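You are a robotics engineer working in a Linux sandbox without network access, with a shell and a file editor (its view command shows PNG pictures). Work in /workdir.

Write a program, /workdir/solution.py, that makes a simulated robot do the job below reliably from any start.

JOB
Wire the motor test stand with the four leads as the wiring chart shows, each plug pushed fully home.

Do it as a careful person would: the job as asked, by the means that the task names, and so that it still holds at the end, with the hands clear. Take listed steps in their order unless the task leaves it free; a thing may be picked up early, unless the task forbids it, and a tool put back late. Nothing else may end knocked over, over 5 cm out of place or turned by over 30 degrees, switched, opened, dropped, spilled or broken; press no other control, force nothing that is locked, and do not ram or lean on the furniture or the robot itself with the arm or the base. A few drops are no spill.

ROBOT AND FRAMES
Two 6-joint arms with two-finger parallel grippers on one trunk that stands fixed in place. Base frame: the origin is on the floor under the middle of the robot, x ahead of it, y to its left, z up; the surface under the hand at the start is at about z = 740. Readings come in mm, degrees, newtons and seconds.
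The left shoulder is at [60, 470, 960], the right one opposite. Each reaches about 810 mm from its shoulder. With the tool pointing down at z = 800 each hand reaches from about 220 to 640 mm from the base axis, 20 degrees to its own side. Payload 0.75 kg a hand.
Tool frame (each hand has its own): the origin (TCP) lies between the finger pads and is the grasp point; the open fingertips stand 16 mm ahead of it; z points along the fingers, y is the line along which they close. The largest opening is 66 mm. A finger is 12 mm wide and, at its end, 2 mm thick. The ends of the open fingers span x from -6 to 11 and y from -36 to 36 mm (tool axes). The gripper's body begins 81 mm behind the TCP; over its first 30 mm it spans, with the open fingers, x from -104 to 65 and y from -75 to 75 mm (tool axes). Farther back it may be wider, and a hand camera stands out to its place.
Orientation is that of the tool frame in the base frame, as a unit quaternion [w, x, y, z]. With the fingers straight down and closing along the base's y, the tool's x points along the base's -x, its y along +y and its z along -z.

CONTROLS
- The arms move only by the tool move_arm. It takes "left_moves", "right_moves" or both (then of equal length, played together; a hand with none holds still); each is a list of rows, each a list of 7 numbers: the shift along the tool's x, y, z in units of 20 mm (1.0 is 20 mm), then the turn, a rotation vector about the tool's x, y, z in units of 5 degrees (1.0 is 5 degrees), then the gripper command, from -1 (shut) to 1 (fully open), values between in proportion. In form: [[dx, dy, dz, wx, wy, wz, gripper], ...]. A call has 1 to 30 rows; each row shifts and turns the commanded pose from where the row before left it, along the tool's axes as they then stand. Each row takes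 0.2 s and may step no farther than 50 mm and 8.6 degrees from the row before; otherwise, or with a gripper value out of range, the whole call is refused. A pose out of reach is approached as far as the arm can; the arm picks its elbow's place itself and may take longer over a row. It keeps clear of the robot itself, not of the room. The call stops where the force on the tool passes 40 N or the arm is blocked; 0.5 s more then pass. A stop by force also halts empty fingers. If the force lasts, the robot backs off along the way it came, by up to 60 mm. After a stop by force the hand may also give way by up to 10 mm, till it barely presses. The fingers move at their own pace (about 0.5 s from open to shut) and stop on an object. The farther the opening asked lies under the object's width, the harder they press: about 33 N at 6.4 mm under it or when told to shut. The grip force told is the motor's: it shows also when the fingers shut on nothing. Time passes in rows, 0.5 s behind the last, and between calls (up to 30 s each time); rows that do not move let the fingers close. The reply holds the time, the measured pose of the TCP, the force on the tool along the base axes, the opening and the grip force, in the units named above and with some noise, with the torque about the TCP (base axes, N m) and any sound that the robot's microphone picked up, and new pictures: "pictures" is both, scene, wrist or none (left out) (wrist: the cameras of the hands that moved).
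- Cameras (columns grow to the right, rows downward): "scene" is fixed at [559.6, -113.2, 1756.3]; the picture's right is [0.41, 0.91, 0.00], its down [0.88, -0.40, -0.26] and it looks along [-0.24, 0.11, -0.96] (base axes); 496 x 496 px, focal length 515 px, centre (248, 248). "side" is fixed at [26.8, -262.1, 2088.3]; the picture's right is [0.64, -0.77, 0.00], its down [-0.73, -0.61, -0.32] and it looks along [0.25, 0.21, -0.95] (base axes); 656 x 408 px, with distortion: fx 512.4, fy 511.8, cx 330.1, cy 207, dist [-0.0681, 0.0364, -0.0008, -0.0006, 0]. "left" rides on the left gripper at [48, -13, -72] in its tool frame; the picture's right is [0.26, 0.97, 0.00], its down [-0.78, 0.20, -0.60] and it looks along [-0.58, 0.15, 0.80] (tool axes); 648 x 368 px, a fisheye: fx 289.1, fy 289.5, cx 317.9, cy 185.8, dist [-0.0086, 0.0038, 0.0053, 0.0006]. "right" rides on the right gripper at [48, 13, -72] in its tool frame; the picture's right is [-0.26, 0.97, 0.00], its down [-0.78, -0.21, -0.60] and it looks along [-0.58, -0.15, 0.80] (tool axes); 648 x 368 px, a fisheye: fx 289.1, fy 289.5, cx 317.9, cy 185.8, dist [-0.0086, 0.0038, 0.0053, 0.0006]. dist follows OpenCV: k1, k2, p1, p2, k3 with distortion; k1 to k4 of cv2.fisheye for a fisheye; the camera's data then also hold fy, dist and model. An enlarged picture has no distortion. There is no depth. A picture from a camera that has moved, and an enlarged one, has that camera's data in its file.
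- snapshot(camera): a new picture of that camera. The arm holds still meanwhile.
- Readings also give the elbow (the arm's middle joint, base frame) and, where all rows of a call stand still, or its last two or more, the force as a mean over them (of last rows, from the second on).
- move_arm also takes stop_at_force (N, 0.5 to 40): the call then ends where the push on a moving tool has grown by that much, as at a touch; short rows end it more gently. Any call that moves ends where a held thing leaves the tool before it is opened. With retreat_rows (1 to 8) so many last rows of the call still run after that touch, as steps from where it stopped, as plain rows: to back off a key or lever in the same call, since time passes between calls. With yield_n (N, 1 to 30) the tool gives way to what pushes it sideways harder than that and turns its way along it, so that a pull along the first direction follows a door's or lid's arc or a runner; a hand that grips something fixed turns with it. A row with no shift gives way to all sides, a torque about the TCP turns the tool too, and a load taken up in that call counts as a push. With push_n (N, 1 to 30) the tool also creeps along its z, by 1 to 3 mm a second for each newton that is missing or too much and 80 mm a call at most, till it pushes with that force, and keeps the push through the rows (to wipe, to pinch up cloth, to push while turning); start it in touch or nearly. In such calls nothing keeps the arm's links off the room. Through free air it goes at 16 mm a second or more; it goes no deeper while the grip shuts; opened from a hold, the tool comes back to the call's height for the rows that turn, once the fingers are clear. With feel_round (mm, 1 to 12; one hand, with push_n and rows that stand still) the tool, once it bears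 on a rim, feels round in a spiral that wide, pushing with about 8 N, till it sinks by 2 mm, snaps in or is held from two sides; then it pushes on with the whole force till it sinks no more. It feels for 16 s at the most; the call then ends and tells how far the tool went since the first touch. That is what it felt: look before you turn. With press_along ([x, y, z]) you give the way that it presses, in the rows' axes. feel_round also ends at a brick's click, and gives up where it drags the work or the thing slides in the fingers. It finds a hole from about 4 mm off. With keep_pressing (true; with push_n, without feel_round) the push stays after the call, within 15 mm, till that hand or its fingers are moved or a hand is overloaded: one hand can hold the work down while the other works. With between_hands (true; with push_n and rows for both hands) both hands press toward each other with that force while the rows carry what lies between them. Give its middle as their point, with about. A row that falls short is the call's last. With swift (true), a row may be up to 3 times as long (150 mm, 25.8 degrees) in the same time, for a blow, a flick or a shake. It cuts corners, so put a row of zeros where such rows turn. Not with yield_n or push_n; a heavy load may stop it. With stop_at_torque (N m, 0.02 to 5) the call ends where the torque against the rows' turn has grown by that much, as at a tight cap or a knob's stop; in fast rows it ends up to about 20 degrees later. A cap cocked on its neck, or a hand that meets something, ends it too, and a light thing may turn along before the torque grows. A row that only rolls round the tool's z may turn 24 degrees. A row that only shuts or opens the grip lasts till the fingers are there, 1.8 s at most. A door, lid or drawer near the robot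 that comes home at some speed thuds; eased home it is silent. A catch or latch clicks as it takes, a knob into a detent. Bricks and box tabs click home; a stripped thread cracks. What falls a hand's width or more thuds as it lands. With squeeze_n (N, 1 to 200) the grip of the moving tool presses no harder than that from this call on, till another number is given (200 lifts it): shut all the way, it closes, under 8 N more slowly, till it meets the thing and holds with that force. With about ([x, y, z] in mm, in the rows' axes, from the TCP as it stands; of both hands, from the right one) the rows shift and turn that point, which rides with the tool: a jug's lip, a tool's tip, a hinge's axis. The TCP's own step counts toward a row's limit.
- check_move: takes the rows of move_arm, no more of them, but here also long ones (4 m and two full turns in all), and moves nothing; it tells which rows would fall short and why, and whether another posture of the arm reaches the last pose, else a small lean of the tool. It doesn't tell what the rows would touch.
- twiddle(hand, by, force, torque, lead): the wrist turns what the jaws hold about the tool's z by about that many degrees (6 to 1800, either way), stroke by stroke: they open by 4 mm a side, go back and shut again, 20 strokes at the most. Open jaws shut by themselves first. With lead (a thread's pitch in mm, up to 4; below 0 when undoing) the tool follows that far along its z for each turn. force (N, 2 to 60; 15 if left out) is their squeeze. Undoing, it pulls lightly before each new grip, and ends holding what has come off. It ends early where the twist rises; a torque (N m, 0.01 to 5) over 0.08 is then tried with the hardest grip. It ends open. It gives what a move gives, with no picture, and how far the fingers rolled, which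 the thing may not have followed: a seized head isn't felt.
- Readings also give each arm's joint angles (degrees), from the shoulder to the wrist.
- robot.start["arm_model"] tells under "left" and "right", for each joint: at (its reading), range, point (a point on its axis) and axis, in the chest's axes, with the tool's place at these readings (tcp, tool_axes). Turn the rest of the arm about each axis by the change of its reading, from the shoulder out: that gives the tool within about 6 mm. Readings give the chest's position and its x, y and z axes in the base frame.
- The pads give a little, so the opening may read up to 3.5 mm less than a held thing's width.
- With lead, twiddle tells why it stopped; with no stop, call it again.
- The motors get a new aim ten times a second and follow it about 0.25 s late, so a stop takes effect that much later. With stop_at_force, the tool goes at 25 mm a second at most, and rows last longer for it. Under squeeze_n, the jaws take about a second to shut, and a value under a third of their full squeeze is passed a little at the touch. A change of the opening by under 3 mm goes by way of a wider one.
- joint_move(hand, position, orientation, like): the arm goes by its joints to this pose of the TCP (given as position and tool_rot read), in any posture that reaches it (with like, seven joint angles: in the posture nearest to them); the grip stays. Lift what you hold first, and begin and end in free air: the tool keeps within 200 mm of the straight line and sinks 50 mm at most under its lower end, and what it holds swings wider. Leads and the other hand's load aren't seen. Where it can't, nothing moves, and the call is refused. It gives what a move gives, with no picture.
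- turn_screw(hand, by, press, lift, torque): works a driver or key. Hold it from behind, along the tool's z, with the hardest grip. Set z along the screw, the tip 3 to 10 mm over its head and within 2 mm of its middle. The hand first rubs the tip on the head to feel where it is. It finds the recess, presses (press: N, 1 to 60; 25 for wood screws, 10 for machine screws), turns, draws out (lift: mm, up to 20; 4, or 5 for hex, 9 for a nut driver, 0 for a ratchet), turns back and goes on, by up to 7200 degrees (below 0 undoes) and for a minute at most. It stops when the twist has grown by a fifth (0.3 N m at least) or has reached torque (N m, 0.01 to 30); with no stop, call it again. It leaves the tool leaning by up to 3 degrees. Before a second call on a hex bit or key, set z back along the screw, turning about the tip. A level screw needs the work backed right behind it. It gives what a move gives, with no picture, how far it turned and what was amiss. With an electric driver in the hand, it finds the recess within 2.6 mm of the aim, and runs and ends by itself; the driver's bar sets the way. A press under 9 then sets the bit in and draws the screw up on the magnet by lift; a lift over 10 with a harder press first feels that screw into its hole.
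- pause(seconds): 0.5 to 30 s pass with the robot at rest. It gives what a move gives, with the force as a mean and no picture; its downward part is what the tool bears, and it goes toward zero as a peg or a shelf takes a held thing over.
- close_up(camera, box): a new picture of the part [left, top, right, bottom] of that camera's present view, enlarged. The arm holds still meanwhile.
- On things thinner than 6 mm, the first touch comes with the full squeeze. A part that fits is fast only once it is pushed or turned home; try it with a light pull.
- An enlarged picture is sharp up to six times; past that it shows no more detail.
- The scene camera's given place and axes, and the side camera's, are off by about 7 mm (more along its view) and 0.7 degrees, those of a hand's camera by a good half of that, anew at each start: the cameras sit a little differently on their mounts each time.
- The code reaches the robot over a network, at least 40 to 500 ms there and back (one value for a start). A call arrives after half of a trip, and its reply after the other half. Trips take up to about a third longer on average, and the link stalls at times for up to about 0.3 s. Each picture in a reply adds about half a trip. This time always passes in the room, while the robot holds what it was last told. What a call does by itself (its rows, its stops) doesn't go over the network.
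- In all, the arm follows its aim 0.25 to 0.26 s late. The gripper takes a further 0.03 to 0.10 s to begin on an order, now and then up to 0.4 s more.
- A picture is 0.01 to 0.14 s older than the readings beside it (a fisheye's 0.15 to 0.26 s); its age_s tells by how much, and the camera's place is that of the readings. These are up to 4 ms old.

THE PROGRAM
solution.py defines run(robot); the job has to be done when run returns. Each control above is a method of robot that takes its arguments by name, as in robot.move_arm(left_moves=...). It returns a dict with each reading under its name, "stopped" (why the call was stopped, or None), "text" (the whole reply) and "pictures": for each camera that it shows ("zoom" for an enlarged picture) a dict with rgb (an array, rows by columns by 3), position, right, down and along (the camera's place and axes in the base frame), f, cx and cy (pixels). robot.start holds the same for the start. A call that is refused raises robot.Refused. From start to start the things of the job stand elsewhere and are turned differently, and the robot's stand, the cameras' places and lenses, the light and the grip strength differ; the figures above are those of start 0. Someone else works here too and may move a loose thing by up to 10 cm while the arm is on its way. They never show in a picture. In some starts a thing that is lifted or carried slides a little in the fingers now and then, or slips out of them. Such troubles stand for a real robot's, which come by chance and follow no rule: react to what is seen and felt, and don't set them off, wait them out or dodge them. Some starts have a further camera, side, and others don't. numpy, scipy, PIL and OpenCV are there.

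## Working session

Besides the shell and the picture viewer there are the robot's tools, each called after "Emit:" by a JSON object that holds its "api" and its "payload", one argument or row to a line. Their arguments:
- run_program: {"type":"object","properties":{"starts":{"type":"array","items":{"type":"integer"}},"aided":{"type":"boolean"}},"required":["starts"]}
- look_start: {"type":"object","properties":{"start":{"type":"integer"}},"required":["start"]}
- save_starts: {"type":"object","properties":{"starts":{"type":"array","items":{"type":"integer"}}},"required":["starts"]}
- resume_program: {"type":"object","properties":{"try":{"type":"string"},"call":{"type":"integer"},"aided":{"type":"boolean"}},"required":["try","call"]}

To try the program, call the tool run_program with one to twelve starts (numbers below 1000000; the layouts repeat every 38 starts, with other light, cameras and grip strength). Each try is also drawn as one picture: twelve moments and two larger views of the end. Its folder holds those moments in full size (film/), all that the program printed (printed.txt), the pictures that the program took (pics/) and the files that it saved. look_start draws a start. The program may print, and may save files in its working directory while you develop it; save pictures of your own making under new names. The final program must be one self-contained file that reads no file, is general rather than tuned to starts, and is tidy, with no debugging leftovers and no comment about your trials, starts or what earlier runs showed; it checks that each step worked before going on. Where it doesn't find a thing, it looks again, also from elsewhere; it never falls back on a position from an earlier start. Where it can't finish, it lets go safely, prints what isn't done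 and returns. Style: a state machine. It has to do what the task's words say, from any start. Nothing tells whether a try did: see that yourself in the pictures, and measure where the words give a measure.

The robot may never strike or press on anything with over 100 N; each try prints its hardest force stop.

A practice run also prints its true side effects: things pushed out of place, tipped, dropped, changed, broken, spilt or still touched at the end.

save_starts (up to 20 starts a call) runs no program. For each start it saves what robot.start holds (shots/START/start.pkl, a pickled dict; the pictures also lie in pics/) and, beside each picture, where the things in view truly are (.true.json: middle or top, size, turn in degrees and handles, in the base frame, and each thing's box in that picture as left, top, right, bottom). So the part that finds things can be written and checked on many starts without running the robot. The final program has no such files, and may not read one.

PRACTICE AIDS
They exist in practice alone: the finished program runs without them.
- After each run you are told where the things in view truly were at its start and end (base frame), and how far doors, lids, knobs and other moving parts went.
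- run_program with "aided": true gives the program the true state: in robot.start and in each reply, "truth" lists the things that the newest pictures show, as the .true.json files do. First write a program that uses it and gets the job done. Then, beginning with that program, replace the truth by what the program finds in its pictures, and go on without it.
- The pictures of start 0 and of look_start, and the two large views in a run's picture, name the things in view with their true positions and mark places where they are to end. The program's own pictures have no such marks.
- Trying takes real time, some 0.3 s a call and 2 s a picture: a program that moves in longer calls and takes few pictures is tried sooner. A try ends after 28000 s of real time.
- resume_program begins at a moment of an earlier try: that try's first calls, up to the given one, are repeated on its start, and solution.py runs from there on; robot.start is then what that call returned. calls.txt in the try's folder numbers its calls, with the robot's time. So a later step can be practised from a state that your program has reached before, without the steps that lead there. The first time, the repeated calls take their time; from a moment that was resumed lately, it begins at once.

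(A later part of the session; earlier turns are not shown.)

```bash
cd /workdir && cat parts/p3_fit.py parts/p4_find.py
```

```text
# ---------------------------------------------------------------------------- pictures

MAP_BORDER = 160


class Picture:
    """An enlarged picture from a hand camera, with the pose of the tool that took it."""

    def __init__(self, data, tool, mount, opening, white):
        self.rgb = data["rgb"]
        self.f, self.centre = data["f"], np.array([data["cx"], data["cy"]]) - 0.5
        self.tool, self.camera, self.opening, self.white = tool, tool @ mount, opening, white
        self.eye = self.camera[:3, 3]
        self.noise = max(0.15, 1.5 * float(np.median(np.abs(self.slopes()[0].mean(axis=2)))))

    def smoothed(self, sigma):
        return cv2.GaussianBlur(self.rgb.astype(np.float32), (0, 0), sigma)

    @lru_cache(maxsize=1)
    def slopes(self):
        smooth = self.smoothed(1.0)
        return [cv2.Sobel(smooth, cv2.CV_32F, *axis) / 8 for axis in ((1, 0), (0, 1))]

    def project(self, points):
        local = (points - self.eye) @ self.camera[:3, :3]
        return self.f * local[..., :2] / np.maximum(local[..., 2:], 1.0) + self.centre

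    def shows(self, points, border=3):
        pixels = self.project(points)
        ahead = (points - self.eye) @ self.camera[:3, 2] > 5
        return ahead & (pixels >= border).all(axis=-1) & (pixels < len(self.rgb) - border).all(axis=-1)

    def at_height(self, pixels, height):
        """The points at this height that these pixels show."""
        rays = np.c_[(pixels - self.centre) / self.f, np.ones(len(pixels))] @ self.camera[:3, :3].T
        return self.eye + rays * (height - self.eye[2]) / np.minimum(rays[:, 2:], -0.1)

    def scale_at(self, point):
        """Pixels to a millimetre at this point."""
        return self.f / max((point - self.eye) @ self.camera[:3, 2], 1.0)

    def fingers(self, margin):
        """The hand's own fingers, as things that hide others."""
        return [(FINGERS[side], self.tool @ pose(side * Y * self.opening / 2), margin) for side in (-1, 1)]

    def values(self, image, points):
        """What this image, of the picture's size, holds where these points show."""
        return sample(image, self.project(points)[None])[0]

    def hidden(self, points, screens):
        """Which points lie behind any of the screens: (solid, its pose, margin)."""
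        result = np.zeros(len(points), bool)
        for solid, frame, margin in screens:
            back = inv(frame)
            result |= solid.hides(place(back, self.eye), place(back, points), margin)
        return result

    @cached_property
    def masks(self):
        """How well each pixel has each lead's colour, or is black (0 to 1), judged against the table."""
        relative = (self.smoothed(1.3) + 4) / (self.white + 4).astype(np.float32)
        red, blue = np.log(relative[..., 0] / relative[..., 1]), np.log(relative[..., 2] / relative[..., 1])
        level = relative.max(axis=-1)
        table = (np.hypot(red, blue) < 0.06) & (level > 0.5)
        if table.mean() > 0.15:
            red, blue = red - np.median(red[table]), blue - np.median(blue[table])
        tests = {
            "orange": [(red - 0.24) / 0.08, (red + 0.25 * blue) / 0.08, (level - 0.26) / 0.06],
            "yellow": [(-blue - 0.3) / 0.1, (0.04 - 0.25 * blue - red) / 0.08, (red + 0.18) / 0.08, (level - 0.26) / 0.06],
            "green": [(-red - 0.27) / 0.1, (0.02 - blue) / 0.06, (level - 0.17) / 0.05],
            "grey": [(blue - red - 0.07) / 0.05, (blue - 0.03) / 0.04, (red + 0.28) / 0.08, (level - 0.35) / 0.08],
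            "black": [(0.42 - level) / 0.1],
        }
        return {name: np.clip(0.5 + 0.5 * np.min(each, axis=0), 0, 1).astype(np.float32) for name, each in tests.items()}

    @cached_property
    def thick_masks(self):
        """For each lead, where its colour lies as thick as a plug's body."""
        scale = self.scale_at(self.at_height(np.full((1, 2), len(self.rgb) / 2), TABLE)[0])
        disc = cv2.getStructuringElement(cv2.MORPH_ELLIPSE, (2 * int(4.8 * scale) + 1,) * 2)
        return {colour: cv2.morphologyEx((self.masks[colour] > 0.5).astype(np.uint8), cv2.MORPH_OPEN, disc) for colour in PLUGS}

    @lru_cache(maxsize=1)
    def edge_maps(self):
        """At half size: how well an edge lies near each pixel, for 16 directions and 8 unsigned ones."""
        dx, dy = (slope.mean(axis=2) for slope in self.slopes())
        strength = np.maximum(np.hypot(dx, dy) - 2 * self.noise, 0)
        strength, direction = strength / (strength + 4 * self.noise), np.arctan2(dy, dx)
        maps = [strength * np.clip(6 * np.cos(direction - k * np.pi / 8) - 4.8, 0, 1).astype(np.float32) for k in range(16)]
        maps = [cv2.dilate(each, np.ones((3, 3)))[::2, ::2] for each in maps]
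        maps += [np.maximum(maps[k], maps[k + 8]) for k in range(8)]
        maps = [cv2.GaussianBlur(each, (0, 0), 0.8) - cv2.blur(each, (21, 21)) for each in maps]
        return np.pad(np.array(maps), ((0, 0), (MAP_BORDER,) * 2, (MAP_BORDER,) * 2))


def sample(image, pixels):
    pixels = pixels.astype(np.float32)
    return cv2.remap(image, pixels[..., 0], pixels[..., 1], cv2.INTER_LINEAR, borderMode=cv2.BORDER_REPLICATE)


@dataclass
class Marks:
    """Points along a model's visible edges, with each edge's inward direction in the picture."""
    points: np.ndarray
    pixels: np.ndarray
    inward: np.ndarray
    kinds: np.ndarray


def marks_of(picture, frame, groups, spacing):
    """Spreads marks over groups of edges: (edges in the model's axes, kind, screens)."""
    found = []
    for edges, kind, screens in groups:
        ends = place(frame, edges)
        span = np.diff(picture.project(ends), axis=1)[:, 0]
        counts = np.clip(np.round(norm(span, axis=1) / spacing), 0, 60).astype(int)
        counts[norm(span, axis=1) > spacing / 4] = np.maximum(counts, 1)[norm(span, axis=1) > spacing / 4]
        which = np.repeat(np.arange(len(ends)), counts)
        share = (np.arange(len(which)) - np.repeat(np.cumsum(counts) - counts, counts) + 0.5) / counts[which]
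        points = ends[which, 0] + share[:, None] * (ends[which, 1] - ends[which, 0])
        along = unit(picture.project(points + 0.1 * unit(ends[which, 1] - ends[which, 0])) - picture.project(points))
        keep = picture.shows(points) & ~picture.hidden(points, screens)
        found.append((points[keep], (along[:, ::-1] * (1, -1))[keep], np.full(keep.sum(), kind)))
    points, inward, kinds = (np.concatenate(part) for part in zip(*found))
    return Marks(points, picture.project(points), inward, kinds)


def edge_strength(picture, marks, pixels):
    """How strongly the picture shows each mark's kind of edge at these pixels (marks x places x 2)."""
    dx, dy = (sample(slope, pixels) for slope in picture.slopes())
    nx, ny = marks.inward[:, 0, None, None], marks.inward[:, 1, None, None]
    across, along = dx * nx + dy * ny, dx * ny - dy * nx
    sign = np.select([marks.kinds == BRIGHT, marks.kinds == DARK], [1, -1], 0)[:, None]
    strength = np.where(sign != 0, sign * across.mean(axis=2), np.sqrt((across ** 2).mean(axis=2)))
    return strength, np.sqrt((along ** 2).mean(axis=2))


def edges_near(picture, marks, reach, mask):
    """The edges that each mark could belong to: their offsets along its inward direction, and weights."""
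    steps = np.arange(-reach - 1, reach + 2.0)
    line = marks.pixels[:, None] + steps[None, :, None] * marks.inward[:, None]
    tangent = marks.inward[:, None, ::-1] * (1, -1)
    strength, skew = np.mean([edge_strength(picture, marks, line + k * tangent) for k in (-2.5, 0, 2.5)], axis=0)
    before, middle, after = strength[:, :-2], strength[:, 1:-1], strength[:, 2:]
    peak = (middle > before) & (middle >= after)
    offsets = steps[1:-1] + np.where(peak, 0.5 * (after - before) / np.maximum(2 * middle - before - after, 1e-6), 0)
    clear = np.maximum(middle - skew[:, 1:-1] - picture.noise, 0)
    weights = peak * clear / (clear + 4 * picture.noise)
    if mask is not None:
        inner, outer = (sample(mask, line[:, 1:-1] + k * marks.inward[:, None]) for k in (3, -3))
        weights *= np.where((marks.kinds == RIM)[:, None], np.clip(1.5 * (inner - outer) + 0.05 * inner, 0, 1), 1)
        weights *= np.where((marks.kinds == CREASE)[:, None], np.maximum(inner, outer), 1)
    return offsets, weights


@dataclass
class Fit:
    """A fitted pose, with the marks used and how far each was confirmed by an edge (0 to 1)."""
    frame: np.ndarray
    marks: Marks
    confirmed: np.ndarray
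    cost: float = 0.0

    def share(self, *kinds):
        chosen = np.isin(self.marks.kinds, kinds) if kinds else np.ones(len(self.confirmed), bool)
        return float(self.confirmed[chosen].mean()) if chosen.sum() >= 6 else 0.0

    def gain(self):
        return float((self.confirmed - 0.35).sum())


def fit_edges(picture, model, start, expected, pivot, spread, reaches, mask=None):
    """Fits a model's pose to a picture's edges, beginning at the pose start.

    model(picture, frame, reach) gives the groups of edges. The pose is held near the expected one:
    spread says how far it may be shifted along, and turned about, the axes of the pose pivot.
    """
    frame, back, stiffness = start, inv(pivot), 1 / np.array(spread, float) ** 2
    for reach in reaches:
        marks = marks_of(picture, frame, model(picture, frame, reach), 7)
        if len(marks.points) < 12:
            return Fit(frame, marks, np.zeros(len(marks.points)))
        offsets, weights = edges_near(picture, marks, reach, mask)
        nudges = [pivot @ pose(row[:3], row[3:]) @ back for row in 0.01 * np.eye(6)]
        rates = np.stack([((picture.project(place(nudge, marks.points)) - marks.pixels) * marks.inward).sum(axis=1)
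                          for nudge in nudges], axis=1) / 0.01
        change = back @ frame @ inv(expected) @ pivot
        so_far, step = np.r_[change[:3, 3], turn_of(change)], np.zeros(6)
        for width in np.geomspace(reach / 2, max(reach / 6, 0.7), 8):
            pull = weights * np.exp(-0.5 * ((offsets - (rates @ step)[:, None]) / width) ** 2)
            total = pull.sum(axis=1)
            goal, trust = (pull * offsets).sum(axis=1) / (total + 1e-9), total / (total + 0.15)
            weighted = rates.T * trust / (1 + 0.2 * width ** 2)
            step = np.linalg.solve(weighted @ rates + np.diag(stiffness), weighted @ goal - stiffness * so_far)
        frame = pivot @ pose(step[:3], step[3:]) @ back @ frame
    near = np.abs(offsets - (rates @ step)[:, None]) < 1.3
    return Fit(frame, marks, np.clip(3 * (weights * near).max(axis=1), 0, 1), float((so_far + step) ** 2 @ stiffness))


def match_outline(picture, model, frame, radius, count=3):
    """Slides, turns and scales a model's outline over a picture: the poses that match best."""
    marks = marks_of(picture, frame, model(picture, frame, 20), 12)
    if len(marks.points) < 12:
        return []
    middle, reach = marks.points.mean(axis=0), int(min(radius / 2, MAP_BORDER - 50))
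    sight, maps, found = unit(middle - picture.eye), picture.edge_maps(), []
    angles = np.arctan2(marks.inward[:, 1], marks.inward[:, 0]) + np.pi * (marks.kinds == DARK)
    for twist, further in itertools.product(np.arange(-7.5, 8, 2.5), (-0.1, -0.05, 0, 0.05, 0.1)):
        change = pose(middle + further * (middle - picture.eye), twist * sight) @ pose(-middle)
        pixels = np.round(picture.project(place(change, marks.points)) / 2).astype(int) + MAP_BORDER - reach
        pixels = np.clip(pixels, 0, maps.shape[1] - 2 * reach - 1)
        layers = np.round((angles + np.radians(twist)) * 8 / np.pi).astype(int)
        layers = np.where(marks.kinds <= DARK, layers % 16, 16 + layers % 8)
        score = sum(maps[k, v:v + 2 * reach + 1, u:u + 2 * reach + 1] for k, (u, v) in zip(layers, pixels))
        peaks = np.argwhere(score >= cv2.dilate(score, np.ones((9, 9))))
        for v, u in peaks[np.argsort(-score[tuple(peaks.T)])[:count]]:
            slide = 2 * np.array([u - reach, v - reach]) / picture.scale_at(place(change, middle))
            found.append((float(score[v, u]), moved(change @ frame, picture.camera[:3, :2] @ slide)))
    best = []
    for _, candidate in sorted(found, key=lambda each: -each[0]):
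        if all(norm(picture.project(candidate[:3, 3]) - picture.project(other[:3, 3])) > 10 for other in best):
            best.append(candidate)
    return best[:count]
# ---------------------------------------------------------------------------- finding things

MIDDLE = -PlugShape.BODY / 2 * X
SOCKET_LEVEL = TABLE + DeviceShape.SOCKET_HEIGHT


def fit_device(picture, name, expected, radius, screens=()):
    """Fits a device that lies within the radius of the expected pose."""
    model, spread = partial(DEVICES[name].edges, screens=screens), [20 + radius / 5] * 3 + [4] * 3
    starts = match_outline(picture, model, expected, radius * picture.scale_at(expected[:3, 3])) if radius else []
    fits = [fit_edges(picture, model, start, expected, picture.tool, spread, [16, 9, 6, 4]) for start in starts or [expected]]
    return max(fit_edges(picture, model, expected, expected, picture.tool, spread, [6, 4]), *fits, key=Fit.gain)


def has_paint(picture, name, frame):
    """Whether the colour on top, judged against the table's, is this device's rather than another's."""
    points = place(frame, DEVICES[name].painted)
    points = points[picture.shows(points) & ~picture.hidden(points, picture.fingers(3))]
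    if len(points) < 5:
        return False
    seen = (np.median(picture.values(picture.rgb, points), axis=0) + 1) / picture.white
    return name == min(DEVICES, key=lambda each: norm(np.log(seen / DEVICES[each].paint)))


def fit_plug(picture, colour, start, spread=(20, 20, 20, 7, 7, 15)):
    """Fits a plug that lies within a few millimetres of this pose."""
    reach = int(np.clip(4.5 * picture.scale_at(start[:3, 3]), 10, 40))
    reaches = [reach] + [each for each in (25, 16, 9, 5) if each < reach]
    return fit_edges(picture, PLUGS[colour].edges, start, start, start @ pose(MIDDLE), spread, reaches, picture.masks[colour])


def likeness(picture, colour, frame):
    """How much the picture shows a plug in this pose (up to 1): a coloured body, a black boot, a cable."""
    shape, mask, scale = PLUGS[colour], picture.masks[colour], picture.scale_at(frame[:3, 3])
    outline = shape.body.seen_edges(place(inv(frame), picture.eye))[0]
    marks = marks_of(picture, frame, [(outline, RIM, [(shape.boot, frame, 0.4), (shape.tip, frame, 0.2), *picture.fingers(3)])], 2 * scale)
    if len(marks.points) < 10:
        return 0.0
    rim = sample(mask, marks.pixels[:, None] + np.array([-3.5, -1.5, 1.5, 4])[:, None] * scale * marks.inward[:, None]).mean(axis=0)
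    boot = picture.values(picture.masks["black"], place(frame, corners((-38, -41, -44), (-1, 1), [1]))).mean()
    cable = picture.values(mask, place(frame, corners((-50, -54), (-3, 0, 3), [-1]))).reshape(2, 3).max(axis=1).mean()
    return float(rim @ (-1, -1, 1, 1) / 2 * (0.6 + 0.25 * boot + 0.15 * cable) * min(1, len(marks.points) / 36))


@dataclass(eq=False)
class Plug:
    """A plug as a picture shows it."""
    colour: str
    fit: Fit
    picture: Picture
    close: bool = False

    @cached_property
    def likeness(self):
        return likeness(self.picture, self.colour, self.fit.frame)

    def quality(self):
        return self.likeness + 0.5 * self.fit.share() - max(0, TABLE - 2 - self.middle[2]) / 40

    @property
    def middle(self):
        return place(self.fit.frame, MIDDLE)

    @property
    def roll(self):
        """How far it is rolled about its length; at 0 and at 180 it lies flat."""
        return np.degrees(np.arctan2(*self.fit.frame[2, 1:3])) % 180

    @property
    def on_side(self):
        return bool(PLUGS[self.colour].oblong and abs(self.roll - 90) < 38)

    @cached_property
    def lean(self):
        """How far it is rolled out of lying squarely on a face, as it is when it rests on a bevel."""
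        period = 180 if PLUGS[self.colour].oblong else 90
        lean = (self.roll - 90 * self.on_side + period / 2) % period - period / 2
        return lean if self.close and abs(lean) > 12 and self.fit.share() > 0.65 else 0.0

    @cached_property
    def axis_height(self):
        """How high its axis lies over the table."""
        return (octagon(*self.size, 2.5) @ pose(turn=self.lean * X)[2, 1:3]).max()

    @property
    def size(self):
        """Its width and its height, as it lies."""
        return (PLUGS[self.colour].width, PLUGS[self.colour].height)[::-1 if self.on_side else 1]

    @cached_property
    def frame(self):
        """Its pose without the roll; level, unless it is seen from close by to point up or down."""
        pitch = np.degrees(np.arcsin(-self.fit.frame[2, 0]))
        return pose(self.middle, heading(self.fit.frame) * Z) @ pose(turn=pitch * (self.close and abs(pitch) > 5) * Y) @ pose(-MIDDLE)


def thick_spots(picture, colour, screens):
    """The points on the table where a patch of a lead's colour has about the size of a plug."""
    _, _, sizes, centres = cv2.connectedComponentsWithStats(picture.thick_masks[colour])
    points = picture.at_height(centres[1:], TABLE + PLUGS[colour].height / 2)
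    return [point for point, area, hidden in zip(points, sizes[1:, -1], picture.hidden(points, screens))
            if not hidden and 130 < area / picture.scale_at(point) ** 2 < 2200]


def plug_at(picture, colour, point):
    """The plug whose body shows at this point, whichever way it points."""
    rating, sight = partial(likeness, picture, colour), unit(point - picture.eye)
    starts = sorted((pose(point, yaw * Z) @ pose(-MIDDLE) for yaw in range(0, 360, 15)), key=rating)[-3:]
    starts = [max((moved(frame @ pose(along * X), farther * sight) for along in (-6, -3, 0, 3, 6) for farther in (-30, -15, 0, 8)), key=rating)
              for frame in starts]
    return max((Plug(colour, fit_plug(picture, colour, start), picture) for start in starts), key=Plug.quality)


def plug_near(picture, colour, expected, radius, screens):
    """The plug that a close picture shows within the radius of the expected pose, or None."""
    middle = place(expected, MIDDLE)
    found = [Plug(colour, fit_plug(picture, colour, expected), picture)]
    if found[0].quality() < 1.2:
        found += [plug_at(picture, colour, point) for point in thick_spots(picture, colour, screens) if norm((point - middle)[:2]) < radius]
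    best = max(found, key=Plug.quality)
    if PLUGS[colour].oblong:
        rolled = [Plug(colour, fit_plug(picture, colour, best.frame @ pose(turn=roll * X)), picture) for roll in (0, 45, 90, 135)]
        best = max(best, *rolled, key=lambda each: each.fit.share() - 0.08 * (abs(each.roll - 90) < 60))
    show(picture, best.fit, f"{colour} {best.likeness:.2f}{' on side' * int(best.on_side)}")  # dev
    return Plug(colour, best.fit, picture, True) if best.likeness > 0.35 and best.fit.share() > 0.3 else None


def fit_held(picture, colour, held):
    """Fits the plug between the fingers, where it may have slid or tipped."""
    frame, spread = picture.tool @ held, (10, 3, 10, 4, 15, 4)
    fit = fit_plug(picture, colour, frame, spread)
    if fit.share() > 0.65:
        return fit
    starts = [frame @ pose(MIDDLE + (along, 0, up), pitch * Y) @ pose(-MIDDLE) for along in (-5, 0, 5) for up in (-4, 2) for pitch in (-20, 0, 20)]
    return max(fit, *(fit_plug(picture, colour, start, spread) for start in starts), key=Fit.gain)
```

```bash
cd /workdir && cat parts/p5_arm.py
```

```text
# ---------------------------------------------------------------------------- arms

DOWN = pose(turn=180 * Y)


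def reading_pose(reply, side):
    w, x, y, z = reply[f"{side}_tool_rot"]
    return pose(reply[f"{side}_position"], Rotation.from_quat([x, y, z, w]).as_rotvec(degrees=True))


def camera_pose(data):
    axes = np.array([data["right"], data["down"], data["along"]]).T
    return pose(data["position"], Rotation.from_matrix(axes).as_rotvec(degrees=True))


def tool_pose(position, yaw=0.0, tilt=0.0):
    """A hand that points down, leaning its fingers by tilt toward the direction yaw."""
    return pose(position, yaw * Z) @ pose(turn=-tilt * Y) @ DOWN


def view_pose(centre, distance, yaw, tilt):
    """A hand whose camera sees this point just clear of the fingertips."""
    return tool_pose(centre, yaw, tilt) @ pose([0.22 * distance - 48, 0, 72 - distance])


def between(start, end, step, turn_step):
    """The poses along the straight way from start to end, without the first."""
    shift, turn = end[:3, 3] - start[:3, 3], turn_of(inv(start) @ end)
    count = int(max(1, np.ceil(norm(shift) / step), np.ceil(norm(turn) / turn_step)))
    return [moved(start @ pose(turn=turn * k / count), shift * k / count) for k in range(1, count + 1)]


class Chain:
    """An arm's six joints, and the way from their angles to the tool's pose and back."""

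    USED = [0, 1, 3, 4, 5, 6]

    def __init__(self, start, side):
        model, chest = start["arm_model"][side], np.array(start["chest position"])
        self.home, self.limits = np.array(model["at"])[self.USED], np.array(model["range"])[self.USED]
        self.limits[3:5] = np.clip(self.limits[3:5], [[-128], [2]], 128)  # the wrist neither straightens nor flips
        self.points, self.axes = np.array(model["point"])[self.USED] + chest, unit(np.array(model["axis"])[self.USED])
        self.tool = pose(model["tcp"] + chest, Rotation.from_matrix(np.array(model["tool_axes"]).T).as_rotvec(degrees=True))
        self.shoulder, elbow, _, wrist = self.points[1:5]
        self.wrist, self.length = place(inv(self.tool), wrist), norm(elbow - self.shoulder) + norm(wrist - elbow)

    def forward(self, joints):
        """The tool's pose, and how it changes with each joint."""
        turns = Rotation.from_rotvec(self.axes * (joints - self.home)[:, None], degrees=True).as_matrix()
        frame, axes, points = np.eye(4), np.empty((6, 3)), np.empty((6, 3))
        for k, (turn, point) in enumerate(zip(turns, self.points)):
            axes[k], points[k] = frame[:3, :3] @ self.axes[k], frame[:3, :3] @ point + frame[:3, 3]
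            frame[:3, :3] = frame[:3, :3] @ turn
            frame[:3, 3] = points[k] - frame[:3, :3] @ point
        frame = frame @ self.tool
        return frame, np.r_[np.radians(np.cross(axes, frame[:3, 3] - points)).T, axes.T]

    def solve(self, target, joints):
        """The joint angles near these that give the pose, or None."""
        for _ in range(25):
            frame, rates = self.forward(joints)
            error = np.r_[target[:3, 3] - frame[:3, 3], turn_of(target @ inv(frame))]
            if np.abs(error).max() < 0.01:
                return joints
            step = np.linalg.solve(rates.T @ rates + 1e-3 * np.eye(6), rates.T @ error)
            joints = joints + step * min(1, 20 / np.abs(step).max())
        return None

    def spare_reach(self, target):
        """How much farther the wrist could go from the shoulder."""
        return self.length - norm(place(target, self.wrist) - self.shoulder)

    def bearing(self, point):
        x, y, _ = point - self.shoulder
        return np.degrees(np.arctan2(y, x))

    def posture(self, target):
        """Joint angles for this pose, with the elbow up and well within all limits, or None."""
        if self.spare_reach(target) < 6:
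            return None
        swing = self.bearing(place(target, self.wrist)) - self.bearing(self.points[4])
        twist = heading(target) - heading(self.tool) - swing
        joints = self.solve(target, self.home + np.array([swing, 0, 0, 0, 0, wrapped(twist)]) * self.axes[:, 2].round())
        if joints is None:
            return None
        joints = wrapped(joints)
        return joints if np.all(np.abs(joints - self.limits.mean(axis=1)) < np.ptp(self.limits, axis=1) / 2 - 8) else None

    def glides(self, start, end):
        """Whether the tool can go straight from one pose to the other without the wrist having to unwind."""
        path = [joints for joints in map(self.posture, (start, *between(start, end, 200, 20))) if joints is not None]
        return all(np.abs(after - before).max() < 120 for before, after in zip(path, path[1:]))

    def drawn_in(self, target):
        """The pose, brought toward the shoulder as far as needed to be in easy reach."""
        inward = unit((self.shoulder - place(target, self.wrist)) * (1, 1, 0))
        for _ in range(3):
            target = moved(target, inward * max(0, 10 - self.spare_reach(target)))
        return target

    def dead_band(self, joints):
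        """How far friction lets each joint trail its command; it grows as the arm reaches out."""
        lever = np.degrees(abs(self.forward(joints)[1][2, 1]))
        return np.array([0.0005 * lever, 0.00135 * lever, 0.33, 0.03, 0.03, 0.1])


class Hand:
    """One arm with its gripper and camera. Its joints and poses are the readings, corrected by the offsets."""

    STIFFNESS = np.radians([70, 265, 220, 35, 60, 10])
    """Newton metres for each degree that a joint's command leads it."""

    def __init__(self, robot, side):
        self.robot, self.side, self.sign = robot, side, 1 if side == "left" else -1
        self.chain, self.lens = Chain(robot.start, side), robot.start["pictures"][side]
        self.mount = self.given_mount = inv(reading_pose(robot.start, side)) @ camera_pose(self.lens)
        self.offsets, self.friction_lead, self.grip, self.white = np.zeros(6), np.zeros(6), 1.0, np.full(3, 170.0)
        self.read(robot.start)
        self.command, self.command_known = self.joints, True

    def correct(self, offsets):
        self.command, self.offsets = self.command + offsets - self.offsets, offsets
        self.read(self.reply)

    def read(self, reply):
        self.reply, self.opening = reply, reply[f"{self.side}_gripper_width"]
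        self.force = np.array(reply[f"{self.side}_contact_force"])
        self.locate(reading_pose(reply, self.side))

    def locate(self, tool_as_read):
        angles = np.array(self.reply[f"{self.side}_joint angles"])[Chain.USED]
        solved = self.chain.solve(tool_as_read, angles)
        self.joints = (angles if solved is None else solved) + self.offsets
        self.tool = self.chain.forward(self.joints)[0]

    def as_read(self, joints):
        """The tool's pose at these joint angles, as the robot reckons it."""
        return self.chain.forward(joints - self.offsets)[0]

    def send(self, commands):
        """Steps the command through these joint angles. False if the move was stopped or fell short."""
        poses = [self.as_read(joints) for joints in (self.command, *commands)]
        poses = poses[:1] + [each for start, end in zip(poses, poses[1:]) for each in between(start, end, 48, 8.3)]
        steps = [inv(start) @ end for start, end in zip(poses, poses[1:])]
        rows = [[*(step[:3, 3] / 20).tolist(), *(turn_of(step) / 5).tolist(), self.grip] for step in steps]
        for first in range(0, len(rows), 30):
            self.read(self.robot.move_arm(**{f"{self.side}_moves": rows[first:first + 30]}))
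            note(self, len(rows))  # dev
            if self.reply["stopped"] or "out of reach" in self.reply["text"]:
                self.forget_command()
                return False
        self.command = commands[-1]
        return True

    def forget_command(self):
        self.command, self.command_known, self.friction_lead = self.joints, False, np.zeros(6)

    def restate_command(self):
        """Rows are steps from the last command; after a move that ended early, this makes it known again."""
        tool, like = self.as_read(self.command), np.insert(self.command - self.offsets, 2, 0)
        orientation = np.roll(Rotation.from_matrix(tool[:3, :3]).as_quat(), 1)
        with contextlib.suppress(self.robot.Refused):
            self.read(self.robot.joint_move(hand=self.side, position=tool[:3, 3].tolist(), orientation=orientation.tolist(), like=like.tolist()))
            self.command_known = not self.reply["stopped"]
            note(self, "restated")  # dev

    def follow(self, path):
        """Takes the arm through these joint angles, leading each joint by its sag and its dead band."""
        joints, sag, commands = self.joints, self.command - self.joints - self.friction_lead, []
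        for goal in path:
            change = goal - joints
            self.friction_lead = np.where(np.abs(change) > 0.03, self.chain.dead_band(goal) * np.sign(change), self.friction_lead)
            rates = self.chain.forward(joints + change / 2)[1]
            count = max(norm(rates[:3] @ change) / 40, norm(rates[3:] @ change) / 7, np.abs(change).max() / 8)
            commands += list(np.linspace(joints, goal, int(count) + 2)[1:] + self.friction_lead + sag)
            joints = goal
        self.wanted = self.chain.forward(joints)[0]  # dev
        return bool(commands) and self.send(commands)

    def move(self, *targets):
        """Goes through these poses in straight lines."""
        waypoints = [each for start, end in zip((self.tool, *targets), targets) for each in between(start, end, 24, 6)]
        return self.follow([joints for joints in map(self.chain.posture, waypoints) if joints is not None])

    def ease(self, target):
        """Goes slowly to a pose nearby, and lets the arm settle there."""
        return self.move(*between(self.tool, target, 5, 2), target, target)

    def swing(self, target):
        """Goes by the joints to a pose in free air, or as near to it as the arm reaches."""
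        if not self.command_known:
            self.restate_command()
        joints = self.chain.posture(self.chain.drawn_in(target))
        return joints is not None and self.follow([joints])

    def lead_toward(self, direction):
        """By how much each joint's command has to lead it for the tool to go this way in free air."""
        sag = self.command - self.joints - self.friction_lead
        change = np.linalg.lstsq(self.chain.forward(self.joints)[1], np.r_[direction, 0, 0, 0], rcond=None)[0]
        self.friction_lead = self.chain.dead_band(self.joints) * np.clip(change / 0.02, -1, 1)
        return sag + self.friction_lead

    def press(self, target, lead, force, point):
        """Aims at a pose nearby, and presses with this force at this point.

        The joints differ in stiffness, so each one's command leads by what its share of the force
        needs, on top of the lead that it had in free air.
        """
        joints, rates = self.chain.solve(target, self.joints), self.chain.forward(self.joints)[1]
        if joints is None:
            return False
        torques = (np.degrees(rates[:3].T @ force) + rates[3:].T @ np.cross(point - self.tool[:3, 3], force)) / 1000
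        self.wanted = target  # dev
        command = joints + lead + torques / self.STIFFNESS
        return self.send([(self.command + command) / 2, command, command, command])

    def wipe(self, shift):
        """Sets the fingertips lightly on the table just below them, and draws them along it."""
        back = self.tool[:3, :3].T
        for step in (0 * shift, shift / 15):
            rows = [[*(back @ step / 20).tolist(), 0, 0, 0, self.grip]] * 15
            self.read(self.robot.move_arm(**{f"{self.side}_moves": rows}, push_n=3, press_along=(back @ -Z).tolist()))
            note(self, "wipe")  # dev
        self.forget_command()

    def set_opening(self, opening):
        """Sets the opening that the fingers take during the next move."""
        self.grip = float(2 * opening / FULL_OPENING - 1)

    def open_to(self, opening):
        self.set_opening(opening)
        return self.send([self.command])

    def look(self, centre, radius):
        """An enlarged picture of what lies within the radius of this point. Pictures come late, so the arm settles first."""
        self.read(self.robot.pause(seconds=0.5))
        rim = place(inv(self.tool @ self.mount), centre) + np.c_[outline_of([2 * radius], 12), np.zeros(12)]
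        angle = np.arctan2(norm(rim[:, :2], axis=1), rim[:, 2])
        pixels = unit(rim[:, :2]) * angle[:, None] * self.lens["f"] + (self.lens["cx"], self.lens["cy"])
        size = np.array(self.lens["rgb"].shape[1::-1])
        box = [*np.clip(pixels.min(axis=0), 0, size - 40), *np.clip(pixels.max(axis=0), 40, size)]
        reply = self.robot.close_up(camera=self.side, box=[int(each) for each in box])
        data = reply["pictures"]["zoom"]
        "heard" in reply["text"] and log("NOTE in close_up", reply["text"][-80:].replace("\n", " "))  # dev
        self.locate(camera_pose(data) @ inv(self.given_mount))
        picture = Picture(data, self.tool, self.mount, self.opening, self.white)
        keep(self, data, picture)  # dev
        return picture

    def find_fingers(self):
        """Finds where the camera truly sits on the hand, from the outline of the open fingers."""
        picture = self.look(place(self.tool, 5 * Z), 55)
        fits = [fit_edges(picture, finger_edges, start, picture.tool, picture.camera, [5, 5, 5, 0.4, 0.4, 0.4], [16, 9, 5, 4])
                for start in match_outline(picture, finger_edges, picture.tool, 110)]
        fit = max(fits, key=Fit.share, default=None)
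        show(picture, fit, "fingers")  # dev
        if fit is None or fit.share() < 0.6:
            return False
        self.mount = inv(fit.frame) @ picture.camera
        return True
```

```bash
cd /workdir && cat parts/p6_plan.py
```

```text
# ---------------------------------------------------------------------------- planning

ROBOT_PLATE = np.array([(-300, -700, TABLE), (170, 700, 835)])
PLUG_IN_SOCKET = np.array([(-48, -11, -11), (0, 11, 11)])
BOOT_STATION = -42.5
MOST_ROLL = 50
EASY_SPAN = 220
"""With its boots this far apart, even the shortest lead is slack."""
OPEN_TABLE = 270
"""From this x on, the robot's plate doesn't hinder a grip."""


def gap_to(box, points):
    """How near any of the points comes to a box (its two corners); below 0 inside it."""
    beyond = np.maximum(box[0] - points, points - box[1])
    return (norm(np.maximum(beyond, 0), axis=1) + np.minimum(beyond.max(axis=1), 0)).min()


@dataclass(eq=False)
class Socket:
    """A socket, with what has been tried to get its plug in: the grips that failed, the places it has lain, the ways it was rolled over."""
    device: str
    colour: str
    frame: np.ndarray
    home: bool = False
    tries: int = 0
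    failed: list = field(default_factory=list)
    places: list = field(default_factory=list)
    turnovers: list = field(default_factory=list)

    @property
    def on_device(self):
        return pose(DEVICES[self.device].sockets[self.colour] * Y)


class Stand:
    """The devices' poses and their sockets."""

    def __init__(self, devices):
        self.devices = devices
        self.sockets = [Socket(name, colour, frame @ pose(y * Y)) for name, frame in devices.items() for colour, y in DEVICES[name].sockets.items()]
        self.obstacles = [(np.eye(4), ROBOT_PLATE)] + [(inv(frame), box) for name, frame in devices.items() for box in DEVICES[name].boxes]
        self.front = min(frame[0, 3] for frame in devices.values())

    def pair(self, colour):
        """A lead's two sockets, from right to left."""
        return sorted((socket for socket in self.sockets if socket.colour == colour), key=lambda socket: socket.frame[1, 3])

    def holder(self, plug):
        """The socket that this plug sticks in, or None."""
        for socket in self.pair(plug.colour):
            local = inv(socket.frame) @ plug.frame
            if np.all(np.abs(local[:3, 3] + 4 * X) < (13, 9, 12)) and local[0, 0] > 0.95:
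                return socket
        return None

    def screens(self):
        devices = [(DEVICES[name].solid, frame, 4) for name, frame in self.devices.items()]
        return devices + [(PLUGS[socket.colour].body, socket.frame, 5) for socket in self.sockets if socket.home]

    def clearance(self, tool, opening):
        """The gap between a hand in this pose and the devices, the plugs in them or the robot's plate."""
        points = place(tool, hand_points(opening))
        plugs = [(inv(socket.frame), PLUG_IN_SOCKET) for socket in self.sockets if socket.home and abs(socket.frame[1, 3] - tool[1, 3]) < 100]
        return min(gap_to(box, place(back, points)) for back, box in self.obstacles + plugs)


class Surroundings:
    """The other leads beside a plug, on top of it and hanging over it, in the plug's own axes."""

    def __init__(self, plug, stand):
        picture, (width, height), screens = plug.picture, plug.size, stand.screens()
        others = [colour for colour in PLUGS if colour != plug.colour]
        leads = np.max([picture.masks[colour] for colour in others], axis=0)
        bodies = np.max([picture.thick_masks[colour] for colour in others], axis=0)
        self.ground = corners(np.arange(-66, 10, 2), np.arange(-35, 36, 2), [4 - height / 2])
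        points = place(plug.frame, self.ground)
        seen = picture.shows(points) & ~picture.hidden(points, [*screens, *picture.fingers(2), *PLUGS[plug.colour].screens(plug.fit.frame, 1.5)[:3]])
        self.leads, self.bodies = (seen & (picture.values(mask, points) > 0.6) for mask in (leads, bodies))
        self.top = corners(np.arange(-31, -2, 2), np.arange(4 - width / 2, width / 2 - 3, 2), [height / 2])
        self.covering = picture.values(leads, place(plug.frame, self.top)) > 0.6
        self.covered = bool(self.covering.mean() > 0.04)
        plugged = [picture.masks[colour] for colour in others if any(socket.home for socket in stand.pair(colour))]
        self.hanging = np.zeros(len(points), bool)
        for mask, up in itertools.product(plugged, (14, 22, 30)):
            self.hanging |= picture.shows(points + up * Z) & (picture.values(mask, points + up * Z) > 0.6)

    def hindrance(self, station, opening, raised):
        """How much other leads are in the way of fingers that come down at this station."""
        along, aside = self.ground[:, 0] - station, np.abs(self.ground[:, 1]) - opening / 2
        under_tips, beside = (np.abs(along + 1) < 9) & (aside < 4), (np.abs(along + 2) < 14) & (aside < 11)
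        cable, hanging, body = (4 * (each & under_tips).sum() for each in (self.leads, self.hanging, self.bodies))
        cover = (self.covering & (np.abs(self.top[:, 0] - station) < 11)).mean()
        return (min(cable / 100, 1) + (0 if raised else min(cable / 5, 6)) + min(hanging / 20, 12)
                + min(body / 5, 14) + (self.bodies & beside).sum() / 15 + min(100 * cover, 14) + 3 * self.covered)


@dataclass
class Grip:
    """A way to take a plug: to plug it in (direct), or else only to lay it down in a better place.

    The fingers close at the station along the plug, with their tips past its axis by depth. A plug on
    its side is taken by its round boot, and rolled by turnover before it is laid down. A rake is no
    grip: the shut fingers come down aside of the cable, to draw it away from the robot's plate.
    """
    plug: Plug
    socket: Socket
    hand: Hand
    tilt: float
    opening: float
    station: float = MIDDLE[0]
    depth: float = 4.0
    roll: float = 0.0
    yaw: float = 0.0
    direct: bool = True
    covered: bool = False
    hindrance: float = 0.0
    cost: float = 0.0
    turnover: float = 0.0
    aside: float = 0.0

    @property
    def rakes(self):
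        return self.aside != 0

    @property
    def loose_opening(self):
        """The opening that lets the plug go."""
        return 16 if self.station == BOOT_STATION else self.plug.size[0] + 14

    def tool(self, frame, up=0.0):
        """The hand's pose at a plug in this pose, drawn back by up."""
        return frame @ pose((self.station, self.aside, 0), self.roll * X) @ tool_pose((up - self.depth) * Z, self.yaw, self.tilt) @ pose(-FINGERTIP * Z)

    def held(self):
        """The plug's pose in the hand; the fingers roll the body square, but not the round boot."""
        return inv(self.tool(pose(turn=-self.roll * (self.station != BOOT_STATION) * X)))


def pose_cost(stand, hand, tool, opening, margin):
    """What it costs that a pose is near an obstacle or the end of the arm's range; infinite if it can't be taken.

    The robot keeps a hand off its plate by its own reckoning, and as if the fingers were wide open.
    """
    spare = hand.chain.spare_reach(tool)
    gap = stand.clearance(tool, opening) if spare > 8 else 0
    joints = hand.chain.posture(tool) if gap > 2 else None
    off_plate = 0 if joints is None else gap_to(ROBOT_PLATE, place(hand.as_read(joints), hand_points(FULL_OPENING)))
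    return np.inf if off_plate < 4 else 0.6 * max(0, margin - min(gap, off_plate - 2)) + 0.1 * max(0, 30 - spare)


def grip_cost(stand, grip, frame):
    """What it costs to take a plug in this pose with this grip and, if it is direct, to plug it in."""
    hand, tool, near = grip.hand, grip.tool(frame), grip.tool(frame, 45)
    cost = pose_cost(stand, hand, tool, grip.opening, 12) * (1 + len(grip.socket.failed))
    if np.isinf(cost) or np.isinf(pose_cost(stand, hand, near, grip.opening, 0)) or hand.chain.posture(hand.chain.drawn_in(moved(near, 80 * Z))) is None:
        return np.inf
    later = (grip.socket.frame if grip.direct else frame @ pose(turn=grip.turnover * X)) @ inv(grip.held())
    cost += pose_cost(stand, hand, later, grip.plug.size[0], 8) if grip.direct else 0
    return cost if cost < np.inf and hand.chain.glides(tool, later) else np.inf


def fingertip_depth(plug, station, opening, roll, tilt, height):
    """How far past a plug's axis the fingertips get when the lowest is this high, and how much they then grip."""
    roll, tilt, skew = np.radians(np.abs([roll, tilt, roll - plug.lean]))
    depth = (plug.axis_height - height - (opening / 2 + 1.6) * np.sin(roll)) / np.cos(roll) - 5 * np.sin(tilt)
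    corner = plug.size[0] / 2 * np.sin(skew) - (plug.size[1] / 2 - 2.5) * np.cos(skew)
    return depth, depth - corner * (station != BOOT_STATION)


def turnover_for(plug, socket, station, roll):
    """By how much a grip with this roll can roll the plug toward lying flat, and what the rest costs."""
    if not plug.on_side or station != BOOT_STATION:
        return 0.0, 25.0 * plug.on_side
    needed = 180 * (roll < 0) - plug.roll
    turnover = np.clip(needed, -MOST_ROLL - roll, MOST_ROLL - roll)
    return turnover, ((needed - turnover) / 28) ** 2 + 3 * sum(each * turnover > 0 for each in socket.turnovers)


def grips_on_table(plug, socket, hands, around):
    """All grips worth thinking of, with what they cost before reach and clearance are looked at."""
    rolls = (-34, -26, -18, -10, 0, 10, 18, 26, 34)
    kinds = [(False, (-17, -26, -8), (0, 20, -20, 35), (0, 180), rolls),
             (False, [BOOT_STATION], (14, 28), (0, 180), [roll for roll in rolls if abs(roll) > 20 or not plug.on_side])]
    if not plug.on_side and len(socket.failed) < 3:
        kinds.append((True, (-17, -22, -13, -26), (20, 15, 10, 27, 34), [0], [roll for roll in range(-35, 36, 7) if abs(roll - plug.lean) < 25]))
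    for direct, stations, tilts, yaws, rolls in kinds:
        failed = [each for each in socket.failed if each.direct == direct]
        for station, slack, raised in itertools.product(stations, (14, 8), (False, True)):
            opening = slack + (9 if station == BOOT_STATION else plug.size[0])
            hindrance = around.hindrance(station, opening, raised)
            base = (0 if direct else 7) + hindrance + 0.6 * raised + 0.5 * (slack < 10) + 0.1 * abs(station + 17)
            base += 0.4 * sum(each.station == station for each in failed) ** 2
            for slant, yaw, roll in itertools.product(tilts, yaws, rolls):
                tilt, skew = -slant if yaw else slant, abs(roll - plug.lean)
                depth, bite = fingertip_depth(plug, station, opening, roll, tilt, 6.5 if raised else 2 if direct else 0.5)
                turnover, cost = turnover_for(plug, socket, station, roll)
                cost += base + 0.06 * abs(tilt - 20 * direct) + 0.05 * abs(roll) + 0.1 * skew * direct + yaw / 180 + 0.4 * max(0, 6 - bite)
                cost += sum(max(0, 1.2 - (abs(each.roll - roll) + abs(each.tilt - tilt) + abs(each.yaw - yaw)) / 25) for each in failed)
                for hand in hands if bite > 1.2 else []:
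                    yield Grip(plug, socket, hand, tilt, opening, station, min(depth, 8), roll, yaw, direct, around.covered, hindrance, cost, turnover)


def rakes_for(plug, socket, hands):
    """The ways to rake a plug that lies along the robot's plate into the open; after a miss, from farther along its cable."""
    if plug.middle[0] > OPEN_TABLE or abs(plug.frame[0, 1]) < 0.6 or plug.frame[2, 2] < 0.99:
        return
    misses = sum(norm(each[:2] - plug.frame[:2, 3]) < 8 for each in socket.places)
    for hand, tilt, station, gap in itertools.product(hands, (-20, -28, -36), (-48, -70, -100, -130, -170), (13, 17, 22)):
        cost = 5 + 2 * misses + 0.03 * abs(tilt) + 0.025 * abs(station + 48 + 45 * misses) + max(0, 13 - station / 20 - gap) / 3
        if place(plug.frame, station * X)[0] < OPEN_TABLE - 30:
            yield Grip(plug, socket, hand, tilt, 8, station, plug.size[1] / 2 - 8, yaw=-heading(plug.frame), direct=False,
                       cost=cost, aside=-gap * np.sign(plug.frame[0, 1]))


def best_grip(stand, hands, plug, socket):
    """The cheapest grip that works, or None."""
    if stand.holder(plug):
        grips = [Grip(plug, socket, hand, tilt, plug.size[0] + 14, cost=0.06 * abs(tilt - 20)) for hand in hands for tilt in (15, 20, 27, 34)]
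    else:
        grips = [*grips_on_table(plug, socket, hands, Surroundings(plug, stand)), *rakes_for(plug, socket, hands)]
    best, lowest = None, np.inf
    for grip in sorted(grips, key=lambda each: each.cost):
        if grip.cost >= lowest:
            break
        grip.cost += grip_cost(stand, grip, plug.frame)
        if grip.cost < lowest:
            best, lowest = grip, grip.cost
    return best


def resting_place(stand, hands, grip, held, leads):
    """Where the hand can lay down the plug that it holds, so that it can then be taken and plugged in."""
    hand, now, socket = grip.hand, grip.hand.tool @ held, grip.socket
    other = next(each for each in stand.pair(socket.colour) if each is not socket)
    footprint = corners(np.arange(-50, 11, 6), np.arange(-24, 25, 6), [0])
    level, places = TABLE + grip.plug.size[1] / 2, []
    for x, y, turn in itertools.product(np.arange(290, stand.front - 90, 25), now[1, 3] + np.arange(-200, 201, 25), range(-90, 91, 30)):
        frame = pose([x, y, level], (heading(now) + turn) * Z)
        boots = [norm(place(each, -46 * X) - place(other.frame, -46 * X)) for each in (frame, now)]
        if abs(y) < 470 and not (other.home and boots[0] > max(boots[1] + 5, EASY_SPAN)):
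            crowding = (leads.query(place(frame, footprint)[:, :2], distance_upper_bound=5)[0] < 5).mean()
            used = sum(max(0, 1 - norm(frame[:2, 3] - each[:2]) / 50) for each in socket.places)
            places.append((20 * crowding + 3 * used + 0.012 * norm(frame[:2, 3] - now[:2, 3]) + 0.01 * (abs(turn) + abs(heading(frame))), frame))
    reachable = []
    for _, frame in sorted(places, key=lambda each: each[0]):
        rolled = frame @ pose(turn=grip.turnover * X)
        tool = rolled @ inv(held)
        if tool[2, 2] > -0.55 or pose_cost(stand, hand, tool, grip.loose_opening, 20) > 1 or not hand.chain.glides(hand.tool, tool):
            continue
        if any(grip_cost(stand, Grip(grip.plug, socket, each, tilt, 36), frame) < 2.5 for each in hands for tilt in (20, 30)):
            return rolled
        reachable.append(rolled)
    return min(reachable, key=lambda frame: norm(frame[:2, 3] - socket.frame[:2, 3]) + abs(heading(frame)), default=None)
```

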